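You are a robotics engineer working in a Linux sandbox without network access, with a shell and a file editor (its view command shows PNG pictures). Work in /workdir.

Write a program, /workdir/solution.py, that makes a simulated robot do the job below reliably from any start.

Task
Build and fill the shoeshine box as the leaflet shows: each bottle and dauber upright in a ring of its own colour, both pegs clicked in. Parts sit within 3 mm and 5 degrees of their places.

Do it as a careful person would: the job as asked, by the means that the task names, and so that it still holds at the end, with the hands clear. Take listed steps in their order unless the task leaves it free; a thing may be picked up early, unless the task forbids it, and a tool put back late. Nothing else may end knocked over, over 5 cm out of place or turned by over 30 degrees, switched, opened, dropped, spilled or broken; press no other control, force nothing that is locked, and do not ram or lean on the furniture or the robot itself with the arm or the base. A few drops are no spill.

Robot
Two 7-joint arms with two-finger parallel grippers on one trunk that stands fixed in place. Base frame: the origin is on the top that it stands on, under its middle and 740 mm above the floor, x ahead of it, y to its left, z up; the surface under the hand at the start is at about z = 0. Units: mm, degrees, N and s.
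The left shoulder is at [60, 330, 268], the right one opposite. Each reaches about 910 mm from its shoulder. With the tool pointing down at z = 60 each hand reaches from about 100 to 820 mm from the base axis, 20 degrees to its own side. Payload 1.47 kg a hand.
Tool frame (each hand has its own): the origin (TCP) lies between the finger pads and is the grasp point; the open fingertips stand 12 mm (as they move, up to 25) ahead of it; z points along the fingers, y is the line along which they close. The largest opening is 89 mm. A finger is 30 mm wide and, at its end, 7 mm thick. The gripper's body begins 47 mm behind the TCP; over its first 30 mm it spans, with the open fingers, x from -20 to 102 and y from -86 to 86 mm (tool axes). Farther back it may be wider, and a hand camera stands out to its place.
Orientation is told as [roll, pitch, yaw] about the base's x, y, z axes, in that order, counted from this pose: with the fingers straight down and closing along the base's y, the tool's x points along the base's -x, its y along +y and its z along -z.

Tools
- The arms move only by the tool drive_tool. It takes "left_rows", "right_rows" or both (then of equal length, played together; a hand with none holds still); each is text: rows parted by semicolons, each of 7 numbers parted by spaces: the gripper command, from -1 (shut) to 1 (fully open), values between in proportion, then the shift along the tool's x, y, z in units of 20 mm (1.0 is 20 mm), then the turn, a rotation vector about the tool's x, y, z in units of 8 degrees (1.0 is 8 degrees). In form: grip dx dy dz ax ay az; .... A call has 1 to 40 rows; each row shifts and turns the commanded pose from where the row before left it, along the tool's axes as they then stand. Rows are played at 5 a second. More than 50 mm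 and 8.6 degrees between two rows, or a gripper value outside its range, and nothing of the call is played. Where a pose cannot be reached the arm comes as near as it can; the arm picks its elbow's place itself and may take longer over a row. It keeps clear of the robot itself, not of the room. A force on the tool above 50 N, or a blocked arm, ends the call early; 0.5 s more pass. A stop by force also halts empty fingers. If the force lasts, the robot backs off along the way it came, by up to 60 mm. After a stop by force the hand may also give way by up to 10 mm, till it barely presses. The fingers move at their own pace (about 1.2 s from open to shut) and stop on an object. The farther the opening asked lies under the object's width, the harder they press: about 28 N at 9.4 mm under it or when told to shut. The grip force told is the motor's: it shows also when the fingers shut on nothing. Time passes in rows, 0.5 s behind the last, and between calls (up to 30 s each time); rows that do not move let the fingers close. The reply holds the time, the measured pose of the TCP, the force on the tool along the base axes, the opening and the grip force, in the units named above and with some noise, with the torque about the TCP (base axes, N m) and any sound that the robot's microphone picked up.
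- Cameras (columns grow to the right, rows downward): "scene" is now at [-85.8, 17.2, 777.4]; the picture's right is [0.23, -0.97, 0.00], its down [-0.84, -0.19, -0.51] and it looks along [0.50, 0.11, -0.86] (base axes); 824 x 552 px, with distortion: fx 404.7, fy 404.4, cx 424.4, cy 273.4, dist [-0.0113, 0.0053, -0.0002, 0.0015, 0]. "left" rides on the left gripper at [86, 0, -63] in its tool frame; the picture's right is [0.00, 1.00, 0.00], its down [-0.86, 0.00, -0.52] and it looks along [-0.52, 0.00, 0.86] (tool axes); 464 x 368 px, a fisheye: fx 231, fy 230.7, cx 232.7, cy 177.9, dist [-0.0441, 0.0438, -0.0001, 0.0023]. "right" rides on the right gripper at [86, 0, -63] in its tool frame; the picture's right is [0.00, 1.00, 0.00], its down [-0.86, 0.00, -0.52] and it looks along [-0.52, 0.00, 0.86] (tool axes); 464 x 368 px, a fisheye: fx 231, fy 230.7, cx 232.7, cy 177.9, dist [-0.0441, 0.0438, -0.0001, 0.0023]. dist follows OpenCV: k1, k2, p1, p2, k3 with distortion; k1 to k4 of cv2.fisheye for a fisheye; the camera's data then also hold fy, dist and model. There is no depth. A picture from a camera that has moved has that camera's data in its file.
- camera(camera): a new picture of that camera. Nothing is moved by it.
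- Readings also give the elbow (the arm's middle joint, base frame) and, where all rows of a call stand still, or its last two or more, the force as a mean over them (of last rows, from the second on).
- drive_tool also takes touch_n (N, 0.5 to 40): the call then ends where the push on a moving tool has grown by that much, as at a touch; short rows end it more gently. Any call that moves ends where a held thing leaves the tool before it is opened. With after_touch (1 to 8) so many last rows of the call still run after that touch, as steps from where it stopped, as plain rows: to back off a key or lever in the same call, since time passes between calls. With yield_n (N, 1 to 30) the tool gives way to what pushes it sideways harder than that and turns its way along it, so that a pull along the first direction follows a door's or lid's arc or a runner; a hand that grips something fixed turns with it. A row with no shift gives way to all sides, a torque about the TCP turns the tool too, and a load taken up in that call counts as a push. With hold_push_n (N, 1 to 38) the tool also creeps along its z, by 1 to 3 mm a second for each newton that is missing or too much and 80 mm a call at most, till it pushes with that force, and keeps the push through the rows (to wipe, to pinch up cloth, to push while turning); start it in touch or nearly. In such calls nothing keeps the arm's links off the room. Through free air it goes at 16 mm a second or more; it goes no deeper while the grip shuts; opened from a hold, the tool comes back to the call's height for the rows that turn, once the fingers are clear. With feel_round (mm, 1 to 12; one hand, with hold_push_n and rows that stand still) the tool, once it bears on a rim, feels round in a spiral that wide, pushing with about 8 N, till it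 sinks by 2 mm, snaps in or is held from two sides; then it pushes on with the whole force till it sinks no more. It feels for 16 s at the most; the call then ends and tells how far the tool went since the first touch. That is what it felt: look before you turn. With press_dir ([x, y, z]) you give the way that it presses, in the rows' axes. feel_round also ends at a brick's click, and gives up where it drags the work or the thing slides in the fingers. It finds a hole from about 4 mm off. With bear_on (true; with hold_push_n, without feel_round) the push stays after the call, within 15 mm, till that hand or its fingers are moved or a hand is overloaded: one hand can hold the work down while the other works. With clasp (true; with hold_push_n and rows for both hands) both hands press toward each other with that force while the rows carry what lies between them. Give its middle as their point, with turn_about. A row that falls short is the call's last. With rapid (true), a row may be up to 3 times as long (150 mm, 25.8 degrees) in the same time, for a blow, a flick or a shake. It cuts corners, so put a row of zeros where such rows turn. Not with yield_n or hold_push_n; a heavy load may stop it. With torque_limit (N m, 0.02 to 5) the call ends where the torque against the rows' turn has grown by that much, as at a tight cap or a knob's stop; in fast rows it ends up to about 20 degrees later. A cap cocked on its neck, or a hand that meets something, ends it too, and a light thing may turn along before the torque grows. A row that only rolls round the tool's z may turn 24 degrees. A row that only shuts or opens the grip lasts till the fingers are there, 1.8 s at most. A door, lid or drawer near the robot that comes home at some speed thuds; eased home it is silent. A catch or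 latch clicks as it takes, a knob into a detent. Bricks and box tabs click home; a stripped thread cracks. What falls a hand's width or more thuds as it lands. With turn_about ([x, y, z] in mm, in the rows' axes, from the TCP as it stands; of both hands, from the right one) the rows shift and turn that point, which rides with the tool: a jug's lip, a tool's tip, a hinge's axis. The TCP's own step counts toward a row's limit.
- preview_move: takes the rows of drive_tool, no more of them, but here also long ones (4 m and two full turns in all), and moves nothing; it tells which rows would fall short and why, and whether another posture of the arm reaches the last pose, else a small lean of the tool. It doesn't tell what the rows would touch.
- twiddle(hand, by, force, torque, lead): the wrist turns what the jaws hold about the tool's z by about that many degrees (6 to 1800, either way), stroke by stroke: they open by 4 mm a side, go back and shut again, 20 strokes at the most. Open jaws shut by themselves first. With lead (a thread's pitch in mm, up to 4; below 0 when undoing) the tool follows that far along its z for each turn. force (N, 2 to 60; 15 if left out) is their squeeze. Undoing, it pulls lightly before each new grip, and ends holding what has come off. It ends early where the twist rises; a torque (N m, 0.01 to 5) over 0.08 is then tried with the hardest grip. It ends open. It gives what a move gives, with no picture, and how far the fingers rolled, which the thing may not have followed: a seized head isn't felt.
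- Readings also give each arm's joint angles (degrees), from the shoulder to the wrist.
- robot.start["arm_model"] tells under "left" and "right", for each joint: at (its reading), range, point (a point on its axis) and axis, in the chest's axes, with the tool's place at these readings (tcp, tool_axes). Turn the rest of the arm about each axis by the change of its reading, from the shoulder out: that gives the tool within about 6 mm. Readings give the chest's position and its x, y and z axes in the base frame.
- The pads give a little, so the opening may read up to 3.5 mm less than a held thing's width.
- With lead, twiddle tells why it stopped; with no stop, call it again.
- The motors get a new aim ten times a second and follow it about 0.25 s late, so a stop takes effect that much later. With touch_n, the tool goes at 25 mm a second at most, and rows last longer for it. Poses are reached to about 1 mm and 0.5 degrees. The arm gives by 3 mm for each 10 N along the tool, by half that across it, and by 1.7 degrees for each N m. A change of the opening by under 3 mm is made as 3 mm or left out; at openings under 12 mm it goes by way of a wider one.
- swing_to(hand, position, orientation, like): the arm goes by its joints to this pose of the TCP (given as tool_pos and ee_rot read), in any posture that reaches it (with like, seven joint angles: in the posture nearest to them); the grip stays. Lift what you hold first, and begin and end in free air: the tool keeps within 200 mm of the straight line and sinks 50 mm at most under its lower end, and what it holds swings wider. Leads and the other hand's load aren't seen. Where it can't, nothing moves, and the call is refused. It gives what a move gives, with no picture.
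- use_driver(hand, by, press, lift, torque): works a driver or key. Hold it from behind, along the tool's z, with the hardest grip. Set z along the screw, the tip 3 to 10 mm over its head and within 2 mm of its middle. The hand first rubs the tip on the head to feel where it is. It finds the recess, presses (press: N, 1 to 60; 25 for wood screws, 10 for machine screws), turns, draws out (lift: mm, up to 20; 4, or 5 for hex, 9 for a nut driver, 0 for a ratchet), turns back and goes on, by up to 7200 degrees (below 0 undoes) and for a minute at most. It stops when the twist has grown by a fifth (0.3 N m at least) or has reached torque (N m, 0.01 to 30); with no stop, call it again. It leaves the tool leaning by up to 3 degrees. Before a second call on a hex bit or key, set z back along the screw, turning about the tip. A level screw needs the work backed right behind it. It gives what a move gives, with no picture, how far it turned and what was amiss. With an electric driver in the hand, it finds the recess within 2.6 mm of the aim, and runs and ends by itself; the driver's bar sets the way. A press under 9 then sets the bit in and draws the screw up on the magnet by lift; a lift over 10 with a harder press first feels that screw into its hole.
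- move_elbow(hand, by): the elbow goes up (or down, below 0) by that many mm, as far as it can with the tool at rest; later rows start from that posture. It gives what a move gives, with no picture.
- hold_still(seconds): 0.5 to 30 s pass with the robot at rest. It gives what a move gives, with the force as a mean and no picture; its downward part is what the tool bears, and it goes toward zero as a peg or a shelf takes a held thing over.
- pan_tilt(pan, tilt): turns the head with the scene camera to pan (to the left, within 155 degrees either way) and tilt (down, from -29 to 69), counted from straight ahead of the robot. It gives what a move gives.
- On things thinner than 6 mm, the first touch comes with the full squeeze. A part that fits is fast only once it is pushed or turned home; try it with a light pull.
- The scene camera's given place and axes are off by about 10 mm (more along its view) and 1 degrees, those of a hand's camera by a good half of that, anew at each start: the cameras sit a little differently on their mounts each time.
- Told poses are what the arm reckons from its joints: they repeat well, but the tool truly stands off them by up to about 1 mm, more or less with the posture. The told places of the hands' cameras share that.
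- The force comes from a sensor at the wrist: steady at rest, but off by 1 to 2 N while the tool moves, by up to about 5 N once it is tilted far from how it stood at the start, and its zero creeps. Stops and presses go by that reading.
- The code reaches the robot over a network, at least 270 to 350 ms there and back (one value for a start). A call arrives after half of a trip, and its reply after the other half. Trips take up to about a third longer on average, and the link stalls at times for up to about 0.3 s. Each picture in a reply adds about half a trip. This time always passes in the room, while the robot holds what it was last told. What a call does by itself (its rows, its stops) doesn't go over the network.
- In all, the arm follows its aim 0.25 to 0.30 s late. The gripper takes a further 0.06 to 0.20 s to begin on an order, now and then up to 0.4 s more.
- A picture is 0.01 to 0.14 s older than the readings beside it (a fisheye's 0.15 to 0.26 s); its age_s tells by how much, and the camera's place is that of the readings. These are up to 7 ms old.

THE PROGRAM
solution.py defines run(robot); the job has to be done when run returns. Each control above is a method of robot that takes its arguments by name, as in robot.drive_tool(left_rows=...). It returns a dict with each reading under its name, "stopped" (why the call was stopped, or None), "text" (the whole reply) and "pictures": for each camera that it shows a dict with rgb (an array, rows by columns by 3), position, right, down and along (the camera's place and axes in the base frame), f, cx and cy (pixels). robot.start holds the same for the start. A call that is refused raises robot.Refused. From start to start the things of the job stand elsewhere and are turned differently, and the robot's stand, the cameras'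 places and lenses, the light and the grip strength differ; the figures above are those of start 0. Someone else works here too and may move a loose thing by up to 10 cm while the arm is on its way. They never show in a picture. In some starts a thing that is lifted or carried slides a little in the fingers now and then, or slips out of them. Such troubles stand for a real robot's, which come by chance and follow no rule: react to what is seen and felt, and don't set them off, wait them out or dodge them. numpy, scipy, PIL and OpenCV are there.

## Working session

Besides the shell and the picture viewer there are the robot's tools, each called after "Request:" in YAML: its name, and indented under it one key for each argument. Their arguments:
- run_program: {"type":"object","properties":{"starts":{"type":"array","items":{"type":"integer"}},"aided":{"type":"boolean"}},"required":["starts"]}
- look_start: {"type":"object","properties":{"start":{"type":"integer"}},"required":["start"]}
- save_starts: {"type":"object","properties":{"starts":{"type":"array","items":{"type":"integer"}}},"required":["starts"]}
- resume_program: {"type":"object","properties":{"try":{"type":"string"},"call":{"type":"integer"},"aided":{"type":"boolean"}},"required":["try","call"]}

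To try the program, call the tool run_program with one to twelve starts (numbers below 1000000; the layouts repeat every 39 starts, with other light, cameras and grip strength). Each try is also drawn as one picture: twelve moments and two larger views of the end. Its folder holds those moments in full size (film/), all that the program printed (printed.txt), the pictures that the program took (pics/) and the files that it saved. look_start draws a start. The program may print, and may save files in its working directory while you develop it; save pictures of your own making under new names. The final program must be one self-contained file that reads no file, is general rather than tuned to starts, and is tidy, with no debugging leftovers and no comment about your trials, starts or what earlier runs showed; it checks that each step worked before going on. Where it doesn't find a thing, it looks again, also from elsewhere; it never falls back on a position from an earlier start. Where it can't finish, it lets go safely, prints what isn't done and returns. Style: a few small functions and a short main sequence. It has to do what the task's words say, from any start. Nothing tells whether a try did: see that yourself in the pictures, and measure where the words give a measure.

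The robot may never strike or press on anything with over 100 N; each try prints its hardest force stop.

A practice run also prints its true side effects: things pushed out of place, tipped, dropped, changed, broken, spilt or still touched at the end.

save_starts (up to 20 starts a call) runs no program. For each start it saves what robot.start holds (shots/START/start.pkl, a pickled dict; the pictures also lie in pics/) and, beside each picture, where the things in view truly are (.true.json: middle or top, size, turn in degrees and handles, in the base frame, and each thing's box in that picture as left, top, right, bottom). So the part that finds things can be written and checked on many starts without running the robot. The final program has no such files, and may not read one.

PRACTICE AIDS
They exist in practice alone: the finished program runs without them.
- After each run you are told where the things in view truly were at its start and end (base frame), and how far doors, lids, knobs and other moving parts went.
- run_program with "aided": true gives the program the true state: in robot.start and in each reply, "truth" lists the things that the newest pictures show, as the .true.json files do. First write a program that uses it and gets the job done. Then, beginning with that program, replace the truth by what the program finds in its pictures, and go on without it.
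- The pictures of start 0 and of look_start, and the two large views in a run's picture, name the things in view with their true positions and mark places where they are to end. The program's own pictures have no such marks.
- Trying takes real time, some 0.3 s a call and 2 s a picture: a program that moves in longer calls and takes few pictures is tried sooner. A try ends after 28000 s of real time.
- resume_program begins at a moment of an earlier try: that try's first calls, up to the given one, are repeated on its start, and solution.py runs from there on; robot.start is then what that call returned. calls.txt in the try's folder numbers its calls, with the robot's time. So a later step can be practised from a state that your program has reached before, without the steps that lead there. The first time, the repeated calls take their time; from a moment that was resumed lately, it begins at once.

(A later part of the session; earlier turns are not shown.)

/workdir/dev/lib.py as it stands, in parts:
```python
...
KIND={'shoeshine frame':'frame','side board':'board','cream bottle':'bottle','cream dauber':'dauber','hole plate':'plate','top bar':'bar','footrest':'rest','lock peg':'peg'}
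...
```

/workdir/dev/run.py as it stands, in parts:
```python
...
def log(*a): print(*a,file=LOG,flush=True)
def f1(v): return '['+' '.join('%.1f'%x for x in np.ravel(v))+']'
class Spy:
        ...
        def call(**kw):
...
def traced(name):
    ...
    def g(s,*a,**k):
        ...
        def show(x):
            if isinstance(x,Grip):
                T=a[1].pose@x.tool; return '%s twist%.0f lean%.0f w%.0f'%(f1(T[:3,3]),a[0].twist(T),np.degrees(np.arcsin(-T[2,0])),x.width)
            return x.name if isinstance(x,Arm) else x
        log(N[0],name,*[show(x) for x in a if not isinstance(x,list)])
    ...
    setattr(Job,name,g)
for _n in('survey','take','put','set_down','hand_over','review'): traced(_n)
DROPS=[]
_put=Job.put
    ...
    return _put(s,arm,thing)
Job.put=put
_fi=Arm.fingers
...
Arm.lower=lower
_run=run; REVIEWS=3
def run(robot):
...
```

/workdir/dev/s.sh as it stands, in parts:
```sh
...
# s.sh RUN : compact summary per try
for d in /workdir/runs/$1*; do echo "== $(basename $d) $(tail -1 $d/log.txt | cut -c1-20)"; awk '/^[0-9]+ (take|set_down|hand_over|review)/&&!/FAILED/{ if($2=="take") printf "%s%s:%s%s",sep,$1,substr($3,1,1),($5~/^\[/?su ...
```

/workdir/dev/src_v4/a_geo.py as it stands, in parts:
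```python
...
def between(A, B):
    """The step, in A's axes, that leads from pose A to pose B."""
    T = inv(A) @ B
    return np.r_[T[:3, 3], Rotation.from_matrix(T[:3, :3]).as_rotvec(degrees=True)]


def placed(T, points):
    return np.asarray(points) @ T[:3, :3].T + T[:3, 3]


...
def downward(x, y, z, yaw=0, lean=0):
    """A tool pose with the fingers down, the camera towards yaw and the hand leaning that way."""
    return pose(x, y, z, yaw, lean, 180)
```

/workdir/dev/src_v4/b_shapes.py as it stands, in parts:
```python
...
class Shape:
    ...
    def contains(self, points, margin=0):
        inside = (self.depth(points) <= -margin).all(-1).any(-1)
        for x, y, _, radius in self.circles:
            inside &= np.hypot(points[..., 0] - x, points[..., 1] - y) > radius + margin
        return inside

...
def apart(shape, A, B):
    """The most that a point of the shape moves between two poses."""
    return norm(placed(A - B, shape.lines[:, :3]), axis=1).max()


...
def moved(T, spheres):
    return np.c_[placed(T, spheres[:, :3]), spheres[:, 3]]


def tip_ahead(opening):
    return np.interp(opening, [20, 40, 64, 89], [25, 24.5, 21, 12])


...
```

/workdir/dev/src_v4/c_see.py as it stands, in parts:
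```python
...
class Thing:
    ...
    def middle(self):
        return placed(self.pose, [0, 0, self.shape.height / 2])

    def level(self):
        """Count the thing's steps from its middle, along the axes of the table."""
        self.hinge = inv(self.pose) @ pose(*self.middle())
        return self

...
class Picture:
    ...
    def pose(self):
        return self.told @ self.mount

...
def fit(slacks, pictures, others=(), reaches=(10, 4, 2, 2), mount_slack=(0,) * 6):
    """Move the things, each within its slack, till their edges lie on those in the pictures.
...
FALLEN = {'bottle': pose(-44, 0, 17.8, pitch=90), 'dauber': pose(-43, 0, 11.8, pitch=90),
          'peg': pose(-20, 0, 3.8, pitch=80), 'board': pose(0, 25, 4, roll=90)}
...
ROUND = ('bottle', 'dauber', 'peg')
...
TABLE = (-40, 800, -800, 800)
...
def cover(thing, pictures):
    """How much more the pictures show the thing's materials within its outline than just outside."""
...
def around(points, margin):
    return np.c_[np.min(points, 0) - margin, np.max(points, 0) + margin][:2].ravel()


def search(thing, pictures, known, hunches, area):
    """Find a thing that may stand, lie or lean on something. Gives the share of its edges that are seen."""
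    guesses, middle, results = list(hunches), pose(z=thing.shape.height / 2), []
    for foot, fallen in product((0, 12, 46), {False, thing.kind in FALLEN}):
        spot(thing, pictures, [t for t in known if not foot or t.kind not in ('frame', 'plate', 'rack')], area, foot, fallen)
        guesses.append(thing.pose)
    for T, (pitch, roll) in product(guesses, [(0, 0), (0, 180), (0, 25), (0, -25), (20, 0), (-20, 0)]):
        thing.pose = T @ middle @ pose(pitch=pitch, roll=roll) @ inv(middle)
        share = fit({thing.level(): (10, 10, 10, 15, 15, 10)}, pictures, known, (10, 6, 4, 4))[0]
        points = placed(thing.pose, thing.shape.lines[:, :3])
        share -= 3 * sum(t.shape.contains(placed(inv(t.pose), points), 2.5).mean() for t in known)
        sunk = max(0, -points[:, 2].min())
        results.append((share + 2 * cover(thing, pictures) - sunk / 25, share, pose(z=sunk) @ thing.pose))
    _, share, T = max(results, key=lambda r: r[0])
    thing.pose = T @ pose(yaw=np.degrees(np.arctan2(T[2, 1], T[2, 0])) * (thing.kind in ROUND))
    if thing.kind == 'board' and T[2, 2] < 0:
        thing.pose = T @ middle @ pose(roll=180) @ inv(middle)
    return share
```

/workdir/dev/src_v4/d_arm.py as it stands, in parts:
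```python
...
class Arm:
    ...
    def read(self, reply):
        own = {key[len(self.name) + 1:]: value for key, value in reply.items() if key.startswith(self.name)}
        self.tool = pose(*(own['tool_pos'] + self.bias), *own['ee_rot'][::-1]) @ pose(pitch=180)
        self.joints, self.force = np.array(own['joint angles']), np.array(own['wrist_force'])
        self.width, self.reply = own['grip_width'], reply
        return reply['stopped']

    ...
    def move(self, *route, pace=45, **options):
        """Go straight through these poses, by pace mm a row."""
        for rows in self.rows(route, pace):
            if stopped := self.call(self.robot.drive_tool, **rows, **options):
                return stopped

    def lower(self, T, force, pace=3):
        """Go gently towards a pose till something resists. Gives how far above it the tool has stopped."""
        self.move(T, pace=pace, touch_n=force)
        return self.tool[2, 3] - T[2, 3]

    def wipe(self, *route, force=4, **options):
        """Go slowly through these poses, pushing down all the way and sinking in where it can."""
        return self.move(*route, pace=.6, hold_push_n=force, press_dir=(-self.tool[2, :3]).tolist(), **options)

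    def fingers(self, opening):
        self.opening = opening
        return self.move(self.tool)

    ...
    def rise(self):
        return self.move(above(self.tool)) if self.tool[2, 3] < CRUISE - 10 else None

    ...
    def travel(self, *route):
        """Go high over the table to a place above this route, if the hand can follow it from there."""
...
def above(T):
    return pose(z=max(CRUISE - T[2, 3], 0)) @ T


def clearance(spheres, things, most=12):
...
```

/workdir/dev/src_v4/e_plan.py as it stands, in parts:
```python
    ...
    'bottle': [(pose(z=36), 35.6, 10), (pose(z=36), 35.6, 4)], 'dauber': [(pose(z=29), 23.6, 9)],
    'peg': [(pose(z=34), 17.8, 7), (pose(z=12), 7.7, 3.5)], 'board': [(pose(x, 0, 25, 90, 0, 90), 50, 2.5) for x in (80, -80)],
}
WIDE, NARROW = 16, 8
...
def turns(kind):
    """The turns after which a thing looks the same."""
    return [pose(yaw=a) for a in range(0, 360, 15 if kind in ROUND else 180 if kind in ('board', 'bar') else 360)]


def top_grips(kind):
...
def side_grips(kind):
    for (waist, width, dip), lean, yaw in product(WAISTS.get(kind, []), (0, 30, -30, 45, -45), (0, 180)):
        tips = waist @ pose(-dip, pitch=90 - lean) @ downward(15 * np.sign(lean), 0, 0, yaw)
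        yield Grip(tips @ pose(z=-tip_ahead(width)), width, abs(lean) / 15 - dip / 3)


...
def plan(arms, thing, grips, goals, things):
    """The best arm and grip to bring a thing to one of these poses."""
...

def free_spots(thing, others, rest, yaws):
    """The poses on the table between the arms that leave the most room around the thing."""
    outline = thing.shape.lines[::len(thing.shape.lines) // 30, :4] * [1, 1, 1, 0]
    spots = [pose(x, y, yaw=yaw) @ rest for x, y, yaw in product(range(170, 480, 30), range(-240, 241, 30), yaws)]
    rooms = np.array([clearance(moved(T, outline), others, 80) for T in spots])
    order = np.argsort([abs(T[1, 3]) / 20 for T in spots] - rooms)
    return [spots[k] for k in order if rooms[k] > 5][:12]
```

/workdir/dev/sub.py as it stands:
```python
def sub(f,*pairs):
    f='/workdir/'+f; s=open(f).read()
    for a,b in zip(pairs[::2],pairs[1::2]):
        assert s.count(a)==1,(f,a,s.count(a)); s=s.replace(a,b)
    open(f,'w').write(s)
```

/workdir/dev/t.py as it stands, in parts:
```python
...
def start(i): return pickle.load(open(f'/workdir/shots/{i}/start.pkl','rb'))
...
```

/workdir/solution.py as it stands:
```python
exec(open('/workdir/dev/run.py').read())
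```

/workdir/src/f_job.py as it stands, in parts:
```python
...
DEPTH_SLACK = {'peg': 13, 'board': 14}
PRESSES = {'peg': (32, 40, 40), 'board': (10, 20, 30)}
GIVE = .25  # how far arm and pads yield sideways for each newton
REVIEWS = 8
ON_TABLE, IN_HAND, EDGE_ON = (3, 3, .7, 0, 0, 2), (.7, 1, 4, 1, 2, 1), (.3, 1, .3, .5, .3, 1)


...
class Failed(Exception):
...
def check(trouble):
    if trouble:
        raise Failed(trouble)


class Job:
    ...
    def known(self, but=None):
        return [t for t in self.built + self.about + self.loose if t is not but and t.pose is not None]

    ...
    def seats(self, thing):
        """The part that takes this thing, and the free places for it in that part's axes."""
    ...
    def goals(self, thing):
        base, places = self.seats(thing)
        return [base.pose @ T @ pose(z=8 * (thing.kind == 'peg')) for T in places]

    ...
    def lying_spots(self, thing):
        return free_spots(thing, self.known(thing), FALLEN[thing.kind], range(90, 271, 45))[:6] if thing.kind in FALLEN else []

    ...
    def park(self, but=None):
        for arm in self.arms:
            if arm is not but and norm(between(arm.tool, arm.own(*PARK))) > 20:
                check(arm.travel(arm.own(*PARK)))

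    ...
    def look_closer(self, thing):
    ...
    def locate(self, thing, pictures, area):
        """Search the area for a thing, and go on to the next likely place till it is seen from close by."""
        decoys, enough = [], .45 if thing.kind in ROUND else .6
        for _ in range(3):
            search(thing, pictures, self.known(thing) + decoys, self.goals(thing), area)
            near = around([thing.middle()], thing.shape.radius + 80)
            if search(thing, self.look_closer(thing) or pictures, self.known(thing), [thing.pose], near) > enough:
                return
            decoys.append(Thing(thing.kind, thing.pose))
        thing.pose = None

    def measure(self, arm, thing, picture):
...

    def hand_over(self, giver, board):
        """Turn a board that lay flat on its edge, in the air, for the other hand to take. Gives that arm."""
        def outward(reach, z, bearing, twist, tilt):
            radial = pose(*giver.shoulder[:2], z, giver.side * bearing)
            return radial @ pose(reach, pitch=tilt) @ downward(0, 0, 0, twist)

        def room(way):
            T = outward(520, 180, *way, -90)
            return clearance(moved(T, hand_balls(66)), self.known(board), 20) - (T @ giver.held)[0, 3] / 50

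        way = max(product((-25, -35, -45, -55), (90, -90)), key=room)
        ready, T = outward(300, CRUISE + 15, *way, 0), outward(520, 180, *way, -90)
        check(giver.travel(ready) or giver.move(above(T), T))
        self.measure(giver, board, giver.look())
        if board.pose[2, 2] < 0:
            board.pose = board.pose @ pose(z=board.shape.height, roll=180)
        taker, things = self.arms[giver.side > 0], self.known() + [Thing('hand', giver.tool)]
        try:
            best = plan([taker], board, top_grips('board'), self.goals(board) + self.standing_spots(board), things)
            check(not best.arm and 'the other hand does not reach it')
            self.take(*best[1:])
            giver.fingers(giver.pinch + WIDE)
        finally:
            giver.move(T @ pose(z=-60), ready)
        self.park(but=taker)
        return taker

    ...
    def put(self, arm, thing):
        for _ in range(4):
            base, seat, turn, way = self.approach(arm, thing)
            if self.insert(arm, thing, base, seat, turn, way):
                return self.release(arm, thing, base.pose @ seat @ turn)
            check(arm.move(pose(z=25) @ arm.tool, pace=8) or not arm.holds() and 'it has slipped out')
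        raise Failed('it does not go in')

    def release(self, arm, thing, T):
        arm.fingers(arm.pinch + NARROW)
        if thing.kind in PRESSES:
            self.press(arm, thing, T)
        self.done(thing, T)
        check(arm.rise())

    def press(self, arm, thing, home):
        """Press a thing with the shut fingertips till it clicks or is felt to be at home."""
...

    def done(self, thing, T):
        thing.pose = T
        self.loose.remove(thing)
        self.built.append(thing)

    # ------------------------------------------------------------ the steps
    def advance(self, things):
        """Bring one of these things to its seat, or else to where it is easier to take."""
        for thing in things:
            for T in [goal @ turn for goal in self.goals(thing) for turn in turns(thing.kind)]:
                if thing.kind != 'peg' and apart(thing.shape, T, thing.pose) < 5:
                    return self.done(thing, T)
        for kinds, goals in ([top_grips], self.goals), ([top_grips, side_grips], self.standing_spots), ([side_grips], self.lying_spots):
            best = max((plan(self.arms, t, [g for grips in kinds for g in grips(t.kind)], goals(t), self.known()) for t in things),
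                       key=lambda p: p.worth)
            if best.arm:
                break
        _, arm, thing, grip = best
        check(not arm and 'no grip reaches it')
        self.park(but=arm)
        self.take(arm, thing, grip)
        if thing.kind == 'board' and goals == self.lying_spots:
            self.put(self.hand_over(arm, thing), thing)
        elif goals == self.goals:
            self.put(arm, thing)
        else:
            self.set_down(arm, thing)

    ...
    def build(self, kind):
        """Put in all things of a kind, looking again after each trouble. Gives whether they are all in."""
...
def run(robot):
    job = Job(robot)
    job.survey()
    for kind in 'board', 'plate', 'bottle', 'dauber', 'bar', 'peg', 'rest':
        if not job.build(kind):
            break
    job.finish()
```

View /workdir/v/a.png

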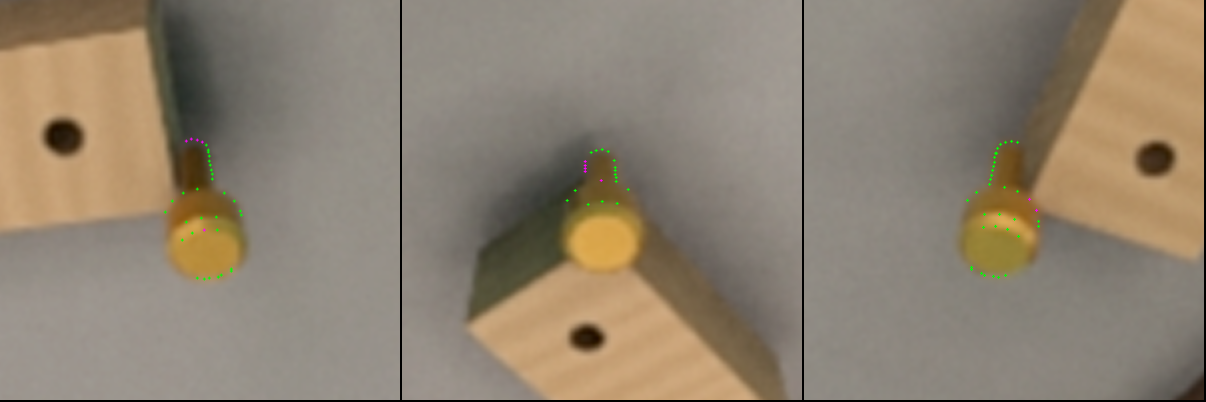

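```bash
cd /workdir
python3 - <<'E'
exec(open('dev/sub.py').read())
sub('src/c_see.py',
'''    return np.c_[np.min(points, 0) - margin, np.max(points, 0) + margin][:2].ravel()
''','''    return np.clip(np.c_[np.min(points, 0) - margin, np.max(points, 0) + margin][:2].T, TABLE[::2], TABLE[1::2]).T.ravel()
''',
'''Gives the share of its edges that are seen."""
    guesses''','''Gives how well its edges and colours fit there."""
    guesses''',
'''        share = fit({thing.level(): (10, 10, 10, 15, 15, 10)}, pictures, known, (10, 6, 4, 4))[0]
        points = placed(thing.pose, thing.shape.lines[:, :3])
        share -= 3 * sum(t.shape.contains(placed(inv(t.pose), points), 2.5).mean() for t in known)
        sunk = max(0, -points[:, 2].min())
        results.append((share + 2 * cover(thing, pictures) - sunk / 25, share, pose(z=sunk) @ thing.pose))
    _, share, T = max(results, key=lambda r: r[0])
''','''        share = fit({thing.level(): (10, 10, 10, 15, 15, 10)}, pictures, known, (10, 6, 4, 4))[0]
        points = placed(thing.pose, thing.shape.lines[:, :3])
        inside = sum(t.shape.contains(placed(inv(t.pose), points), 2.5).mean() for t in known)
        sunk, in_robot = max(0, -points[:, 2].min()), clearance(np.r_[thing.middle(), 0][None], []) < -10
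        results.append((share + 2 * cover(thing, pictures) - 3 * inside - sunk / 25 - in_robot, pose(z=sunk) @ thing.pose))
    score, T = max(results, key=lambda r: r[0])
''',
'''        thing.pose = T @ middle @ pose(roll=180) @ inv(middle)
    return share
''','''        thing.pose = T @ middle @ pose(roll=180) @ inv(middle)
    return score
''')
sub('src/d_arm.py',
'''    def wipe(self, *route, force=4, **options):''','''    def wipe(self, *route, force=4, pace=.6, **options):''',
'''self.move(*route, pace=.6, hold''','''self.move(*route, pace=pace, hold''')
sub('src/e_plan.py',
''' 'board': [(pose(x, 0, 25, 90, 0, 90), 50, 2.5) for x in (80, -80)],
''','''
    'board': [(pose(x, 0, 25, 90, 0, 90), 50, 2.5) for x in (80, -80, 112, -112)],
''',
'''def free_spots(thing, others, rest, yaws):
    """The poses on the table between the arms that leave the most room around the thing."""
    outline = thing.shape.lines[::len(thing.shape.lines) // 30, :4] * [1, 1, 1, 0]
    spots = [pose(x, y, yaw=yaw) @ rest for x, y, yaw in product(range(170, 480, 30), range(-240, 241, 30), yaws)]
    rooms = np.array([clearance(moved(T, outline), others, 80) for T in spots])
''','''def fingertips(arms, points, others):
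    """The best arm and pose to set the shut fingertips on these points, one after another. Gives its ease too."""
    def worth(arm, yaw, lean):
        route = [downward(*point, yaw, lean) @ pose(-11 * np.sign(lean), 0, -tip_ahead(0)) for point in points]
        ease = min(arm.ease(T, 0, others) for T in route)
        return min(ease, 3) - abs(lean) / 15 - norm(between(arm.tool, route[0])) / 1000, arm, route

    return max((worth(*option) for option in product(arms, range(0, 360, 30), (0, 15, -15))), key=lambda w: w[0])


def room(thing, T, others, most):
    return clearance(moved(T, thing.shape.lines[::len(thing.shape.lines) // 40, :4] * [1, 1, 1, 0]), others, most)


def drags(thing, others):
    """The shifts by which a fallen thing can be drawn over the table, first those that leave it the most room."""
    x, y, _ = thing.pose[:3, 2 * (thing.kind in ROUND)]
    heading, now = np.degrees(np.arctan2(y, x)), min(room(thing, thing.pose, others, 0), 0)
    flat = pose(*thing.middle()[:2], yaw=heading) @ FALLEN.get(thing.kind, pose())
    shifts = [pose(yaw=heading + turn)[:3, 0] * length for length in (35, 70, 110, 160)
              for turn in range(0, 360, 180 if thing.kind in ROUND else 15)]
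    free = [s for s in shifts if all(room(thing, pose(*k * s) @ thing.pose, others, 0) > now - 2 for k in np.arange(1, 9) / 8)]
    return sorted(free, key=lambda s: norm(s) / 15 - room(thing, pose(*s) @ flat, others, 30))


def free_spots(thing, others, rest, yaws):
    """The poses on the table between the arms that leave the most room around the thing."""
    spots = [pose(x, y, yaw=yaw) @ rest for x, y, yaw in product(range(170, 480, 30), range(-240, 241, 30), yaws)]
    rooms = np.array([room(thing, T, others, 80) for T in spots])
''')
s=open('src/f_job.py').read()
a=s.index('    def release(self'); b=s.index('    def done(self')
s=s[:a]+'''    def press(self, thing, home):
        """Press a thing that sits in its seat with the shut fingertips, till it clicks or is felt to be at home."""
        ease, arm, (T,) = fingertips(self.arms, [placed(home, [0, 0, thing.shape.height])], self.known(thing))
        self.park(but=arm)
        check(arm.fingers(0) or arm.travel(T) or arm.move(pose(z=20) @ T))
        for force in PRESSES[thing.kind]:
            left = arm.lower(pose(z=-20) @ T, force, 2.5) - 20
            if abs(left) < 2.7 or arm.reply.get('heard') == 'snap':
                return check(arm.rise())
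            check(left < 0 and 'it is not felt in its seat' or arm.move(pose(z=left + 4) @ T, pace=5))
        raise Failed('it does not go home')

'''+s[b:]
open('src/f_job.py','w').write(s)
sub('src/f_job.py',
'''                return self.release(arm, thing, base.pose @ seat @ turn)
''','''                check(arm.fingers(arm.pinch + NARROW) or arm.rise())
                return self.done(thing, base.pose @ seat @ turn)
''',
'for _ in range(4):\n            base','for _ in range(3):\n            base',
'''    def done(self, thing, T):
        thing.pose = T
''','''    def done(self, thing, T):
        if thing.kind in PRESSES:
            self.press(thing, T)
        thing.pose = T
''',
'''            for T in [goal @ turn for goal in self.goals(thing) for turn in turns(thing.kind)]:
                if thing.kind != 'peg' and apart(thing.shape, T, thing.pose) < 5:
                    return self.done(thing, T)
''','''            base, seats = self.seats(thing)
            for T in [base.pose @ seat @ turn for seat in seats for turn in turns(thing.kind)]:
                if apart(thing.shape, T, thing.pose) < (DEPTH_SLACK['peg'] if thing.kind == 'peg' else 5):
                    return self.done(thing, T)
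''',
'''        check(not arm and 'no grip reaches it')
''','''        if not arm:
            self.drag(thing)
            raise Failed('no grip reaches it where it lay')
''',
'''        decoys, enough = [], .45 if thing.kind in ROUND else .6
        for _ in range(3):
            search(thing, pictures, self.known(thing) + decoys, self.goals(thing), area)
            near = around([thing.middle()], thing.shape.radius + 80)
            if search(thing, self.look_closer(thing) or pictures, self.known(thing), [thing.pose], near) > enough:
                return
            decoys.append(Thing(thing.kind, thing.pose))
        thing.pose = None
''','''        decoys, best = [], (LIKELY, None)
        while len(decoys) < 3 and best[0] < SURE:
            score = search(thing, pictures, self.known(thing) + decoys, self.goals(thing), area)
            near = around([thing.middle()], thing.shape.radius + 80)
            score += search(thing, self.look_closer(thing) or pictures, self.known(thing), [thing.pose], near)
            best = max(best, (score, thing.pose), key=lambda b: b[0])
            decoys.append(Thing(thing.kind, thing.pose))
        thing.pose = best[1]
''',
'REVIEWS = 8\n','REVIEWS = 8\nLIKELY, SURE = 1.4, 2.1\n',
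'''    def hand_over(self, giver, board):''','''    def drag(self, thing):
        """Draw a thing to where there is more room, with the shut fingertips on top of it."""
        others, top, self.last = self.known(thing), thing.middle() + [0, 0, 5], thing
        for shift in drags(thing, others):
            ease, arm, route = fingertips(self.arms, [top, top + shift / 2, top + shift], others)
            if ease > 0:
                self.park(but=arm)
                check(arm.fingers(0) or arm.travel(*route) or arm.move(pose(z=50) @ route[0]))
                arm.barred.append(route[0])
                check(arm.lower(pose(z=-6) @ route[0], 3) < 1 and 'it is not felt there')
                arm.wipe(*[arm.tool] * 3, pose(*shift) @ arm.tool, pace=4)
                return check(arm.move(pose(z=20) @ arm.tool, pace=5) or arm.rise())

    def hand_over(self, giver, board):''',
'''        def room(way):
            T = outward''','''        def space(way):
            T = outward''','key=room)','key=space)')
E
cat > dev/d1.py <<'E'
exec(open('/workdir/dev/lib.py').read())
class R:
    pass
def load(name,n):
    b,a,l,arms,*last=pickle.load(open('/workdir/runs/%s/state%03d.pkl'%(name,n),'rb'))
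    r=R(); r.start=pickle.load(open('/workdir/shots/0/start.pkl','rb')); job=Job(r)
    def mk(k,c,T,h): t=Thing(k,T,c); t.hinge=h; return t
    job.built,job.about,job.loose=[[mk(*x) for x in g] for g in(b,a,l)]
    return job
if __name__=='__main__':
    job=load('033_start66',203); t=[t for t in job.loose if t.kind=='board'][0]; others=job.known(t)
    print(t.pose,[(str(o),o.middle().round()) for o in others if norm(o.middle()-t.middle())<220])
    t0=time.time(); D=drags(t,others); print(time.time()-t0,len(D))
    top=t.middle()+[0,0,5]
    for s in D[:12]:
        t0=time.time(); e,arm,route=fingertips(job.arms,[top,top+s/2,top+s],others)
        x,y,_=t.pose[:3,0]; T=pose(*(t.middle()+s)[:2],yaw=np.degrees(np.arctan2(y,x)))@FALLEN['board']; u=Thing('board',T)
        p=plan(job.arms,u,list(side_grips('board')),job.lying_spots(t),others)
        print(s.round(),'%.1f'%e,arm.name,'%.1f'%room(t,T,others,30),'%.1f'%p.worth,'%.1fs'%(time.time()-t0))
E
python3 dev/d1.py
```

```text
[[  -0.     -0.45    0.89  182.63]
 [   1.     -0.      0.   -332.36]
 [   0.      0.89    0.45    3.72]
 [   0.      0.      0.      1.  ]] [('rack', array([ 240., -339.,   13.])), ('rack', array([ 290., -339.,   13.]))]
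0.23965859413146973 46
[-30.  17.   0.] -0.7 right 20.4 -99.0 0.5s
[-30. -18.   0.] -0.4 right 20.4 -99.0 0.5s
[-34.   9.   0.] -5.4 right 20.2 -99.0 0.5s
[-34.  -9.   0.] -5.7 right 20.1 -99.0 0.5s
[-35.  -0.   0.] -6.9 right 19.1 -99.0 0.5s
[-35. -61.   0.] 1.5 right 19.1 9.0 0.6s
[-25.  25.   0.] 1.5 right 14.9 -99.0 0.5s
[-25. -25.   0.] 1.5 right 14.8 -99.0 0.5s
[ -28. -106.    0.] 1.5 right 18.6 9.4 0.5s
[ -41. -155.    0.] 1.5 right 21.7 10.4 0.6s
[-18.  30.   0.] 1.5 right 7.6 -99.0 0.5s
[-17. -30.   0.] 1.5 right 7.6 -99.0 0.5s
```

```bash
cd /workdir && python3 - <<'E'
exec(open('dev/sub.py').read())
s=open('src/e_plan.py').read()
a=s.index('def drags('); b=s.index('def free_spots(')
s=s[:a]+'''def plan_drag(arms, thing, others):
    """The best arm, and the route of its fingertips, to draw a fallen thing over the table to where a grip reaches it."""
    x, y, _ = thing.pose[:3, 2 * (thing.kind in ROUND)]
    heading, top, best = np.degrees(np.arctan2(y, x)), thing.middle() + [0, 0, 5], (-99, None, None)
    flat, now = pose(*top[:2], yaw=heading) @ FALLEN.get(thing.kind, pose()), room(thing, thing.pose, others, 0)
    for length, turn in product((35, 70, 110, 160), range(0, 360, 180 if thing.kind in ROUND else 15)):
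        shifts = np.linspace(0, length * pose(yaw=heading + turn)[:3, 0], 9)
        if min(room(thing, pose(*shift) @ thing.pose, others, 0) for shift in shifts) > now - 2:
            ease, arm, route = fingertips(arms, top + shifts[::4], others)
            T = pose(*shifts[-1]) @ flat
            after = plan(arms, Thing(thing.kind, T), [*side_grips(thing.kind), *top_grips(thing.kind)], [T], others).worth
            worth = np.clip(after, -10, 6) + room(thing, T, others, 30) / 5 - length / 50
            if ease > 0 and worth > best[0]:
                best = worth, arm, route
    return best[1:]


'''+s[b:]
open('src/e_plan.py','w').write(s)
s=open('src/f_job.py').read()
a=s.index('    def drag(self'); b=s.index('    def hand_over(')
s=s[:a]+'''    def drag(self, thing):
        """Draw a thing that no grip reaches to a better place, with the shut fingertips on top of it."""
        arm, route = plan_drag(self.arms, thing, self.known(thing))
        check(not arm and 'no hand reaches it')
        self.park(but=arm)
        check(arm.fingers(0) or arm.travel(*route) or arm.move(pose(z=50) @ route[0]))
        self.last = thing
        arm.barred.append(route[0])
        check(arm.lower(pose(z=-6) @ route[0], 3) < 1 and 'it is not felt there')
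        arm.wipe(*[arm.tool] * 3, route[-1] @ inv(route[0]) @ arm.tool, pace=4)
        check(arm.move(pose(z=20) @ arm.tool, pace=5) or 'it had to be drawn clear first')

'''+s[b:]
open('src/f_job.py','w').write(s)
sub('src/f_job.py','''        if not arm:
            self.drag(thing)
            raise Failed('no grip reaches it where it lay')
''','''        if not arm:
            return self.drag(thing)
''')
s=open('dev/d1.py').read()
a=s.index("    t0=time.time(); D=")
open('dev/d1.py','w').write(s[:a]+'''    t0=time.time(); arm,route=plan_drag(job.arms,t,others); print(time.time()-t0,arm.name,route[0],route[-1])
    print(plan(job.arms,t,list(side_grips('board')),job.lying_spots(t),others))
''')
# natural-looking drops in the dev wrapper
s=open('dev/run.py').read()
a=s.index("DROPS=[]"); b=s.index("Job.put=put")
s=s[:a]+'''DROPS=[]; RNG=np.random.default_rng()
_put=Job.put
def put(s,arm,thing):
    if thing.kind in DROPS:
        DROPS.remove(thing.kind); T=pose(z=-RNG.uniform(0,60))@above(arm.tool); arm.move(T)
        if RNG.random()<.5: arm.move(above(T))
        G=arm.hub(s.goals(thing)[0]); d=(G-arm.tool)[:2,3]; d=d/norm(d)*RNG.uniform(0,14)
        rows='; '.join('%.3f %.4f %.4f %.4f 0 0 0'%((arm.pinch+6)/44.5-1,*(arm.tool[:3,:3].T@[*d,0]/20)) for _ in range(4))
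        arm.call(arm.robot.drive_tool,**{arm.name+'_rows':rows}); arm.robot.hold_still(seconds=1); arm.fingers(0); log(N[0],'DROPPED',thing,f1(arm.tool[:3,3]),f1(d)); raise Failed('dropped on purpose')
    return _put(s,arm,thing)
'''+s[b:]
s=s.replace("'hand_over','review')","'hand_over','review','drag','press')").replace("REVIEWS=3","REVIEWS=6")
s=s.replace("            return x.name if isinstance(x,Arm) else x","            return x.name if isinstance(x,Arm) else '' if isinstance(x,np.ndarray) else x")
open('dev/run.py','w').write(s)
E
sed -i 's/(take|set_down|hand_over|review)/(take|set_down|hand_over|review|drag)/' dev/s.sh
python3 dev/d1.py
```

```text
[[  -0.     -0.45    0.89  182.63]
 [   1.     -0.      0.   -332.36]
 [   0.      0.89    0.45    3.72]
 [   0.      0.      0.      1.  ]] [('rack', array([ 240., -339.,   13.])), ('rack', array([ 290., -339.,   13.]))]
3.572183132171631 right [[   0.84   -0.5    -0.22  201.31]
 [  -0.48   -0.87    0.13 -330.28]
 [  -0.26    0.     -0.97   47.04]
 [   0.      0.      0.      1.  ]] [[   0.84   -0.5    -0.22  166.35]
 [  -0.48   -0.87    0.13 -390.92]
 [  -0.26    0.     -0.97   47.04]
 [   0.      0.      0.      1.  ]]
Plan(worth=-99, arm=None, thing=<__main__.Thing object at 0x7f607bce1fd0>, grip=None)
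```

```bash
cd /workdir && sed -i 's/        ease, arm, (T,) = fingertips/        _, arm, (T,) = fingertips/' src/f_job.py && cat > dev/build.sh <<'E'
#!/bin/bash
# build.sh clean | log | drops 'python list expr'
cd /workdir
case $1 in
clean) cat src/*.py > solution.py;;
log) { cat src/*.py; echo 'import pickle,glob,time,sys,os'; grep '^KIND=' dev/lib.py; tail -n +2 dev/run.py; } > solution.py;;
drops) printf '%s\n' "exec(open('/workdir/dev/run.py').read())" "DROPS[:]=$2" "log('DROPS',DROPS)" > solution.py;;
esac
python3 -m py_compile solution.py && wc -l solution.py
E
chmod +x dev/build.sh && dev/build.sh log
```

```text
1294 solution.py
```

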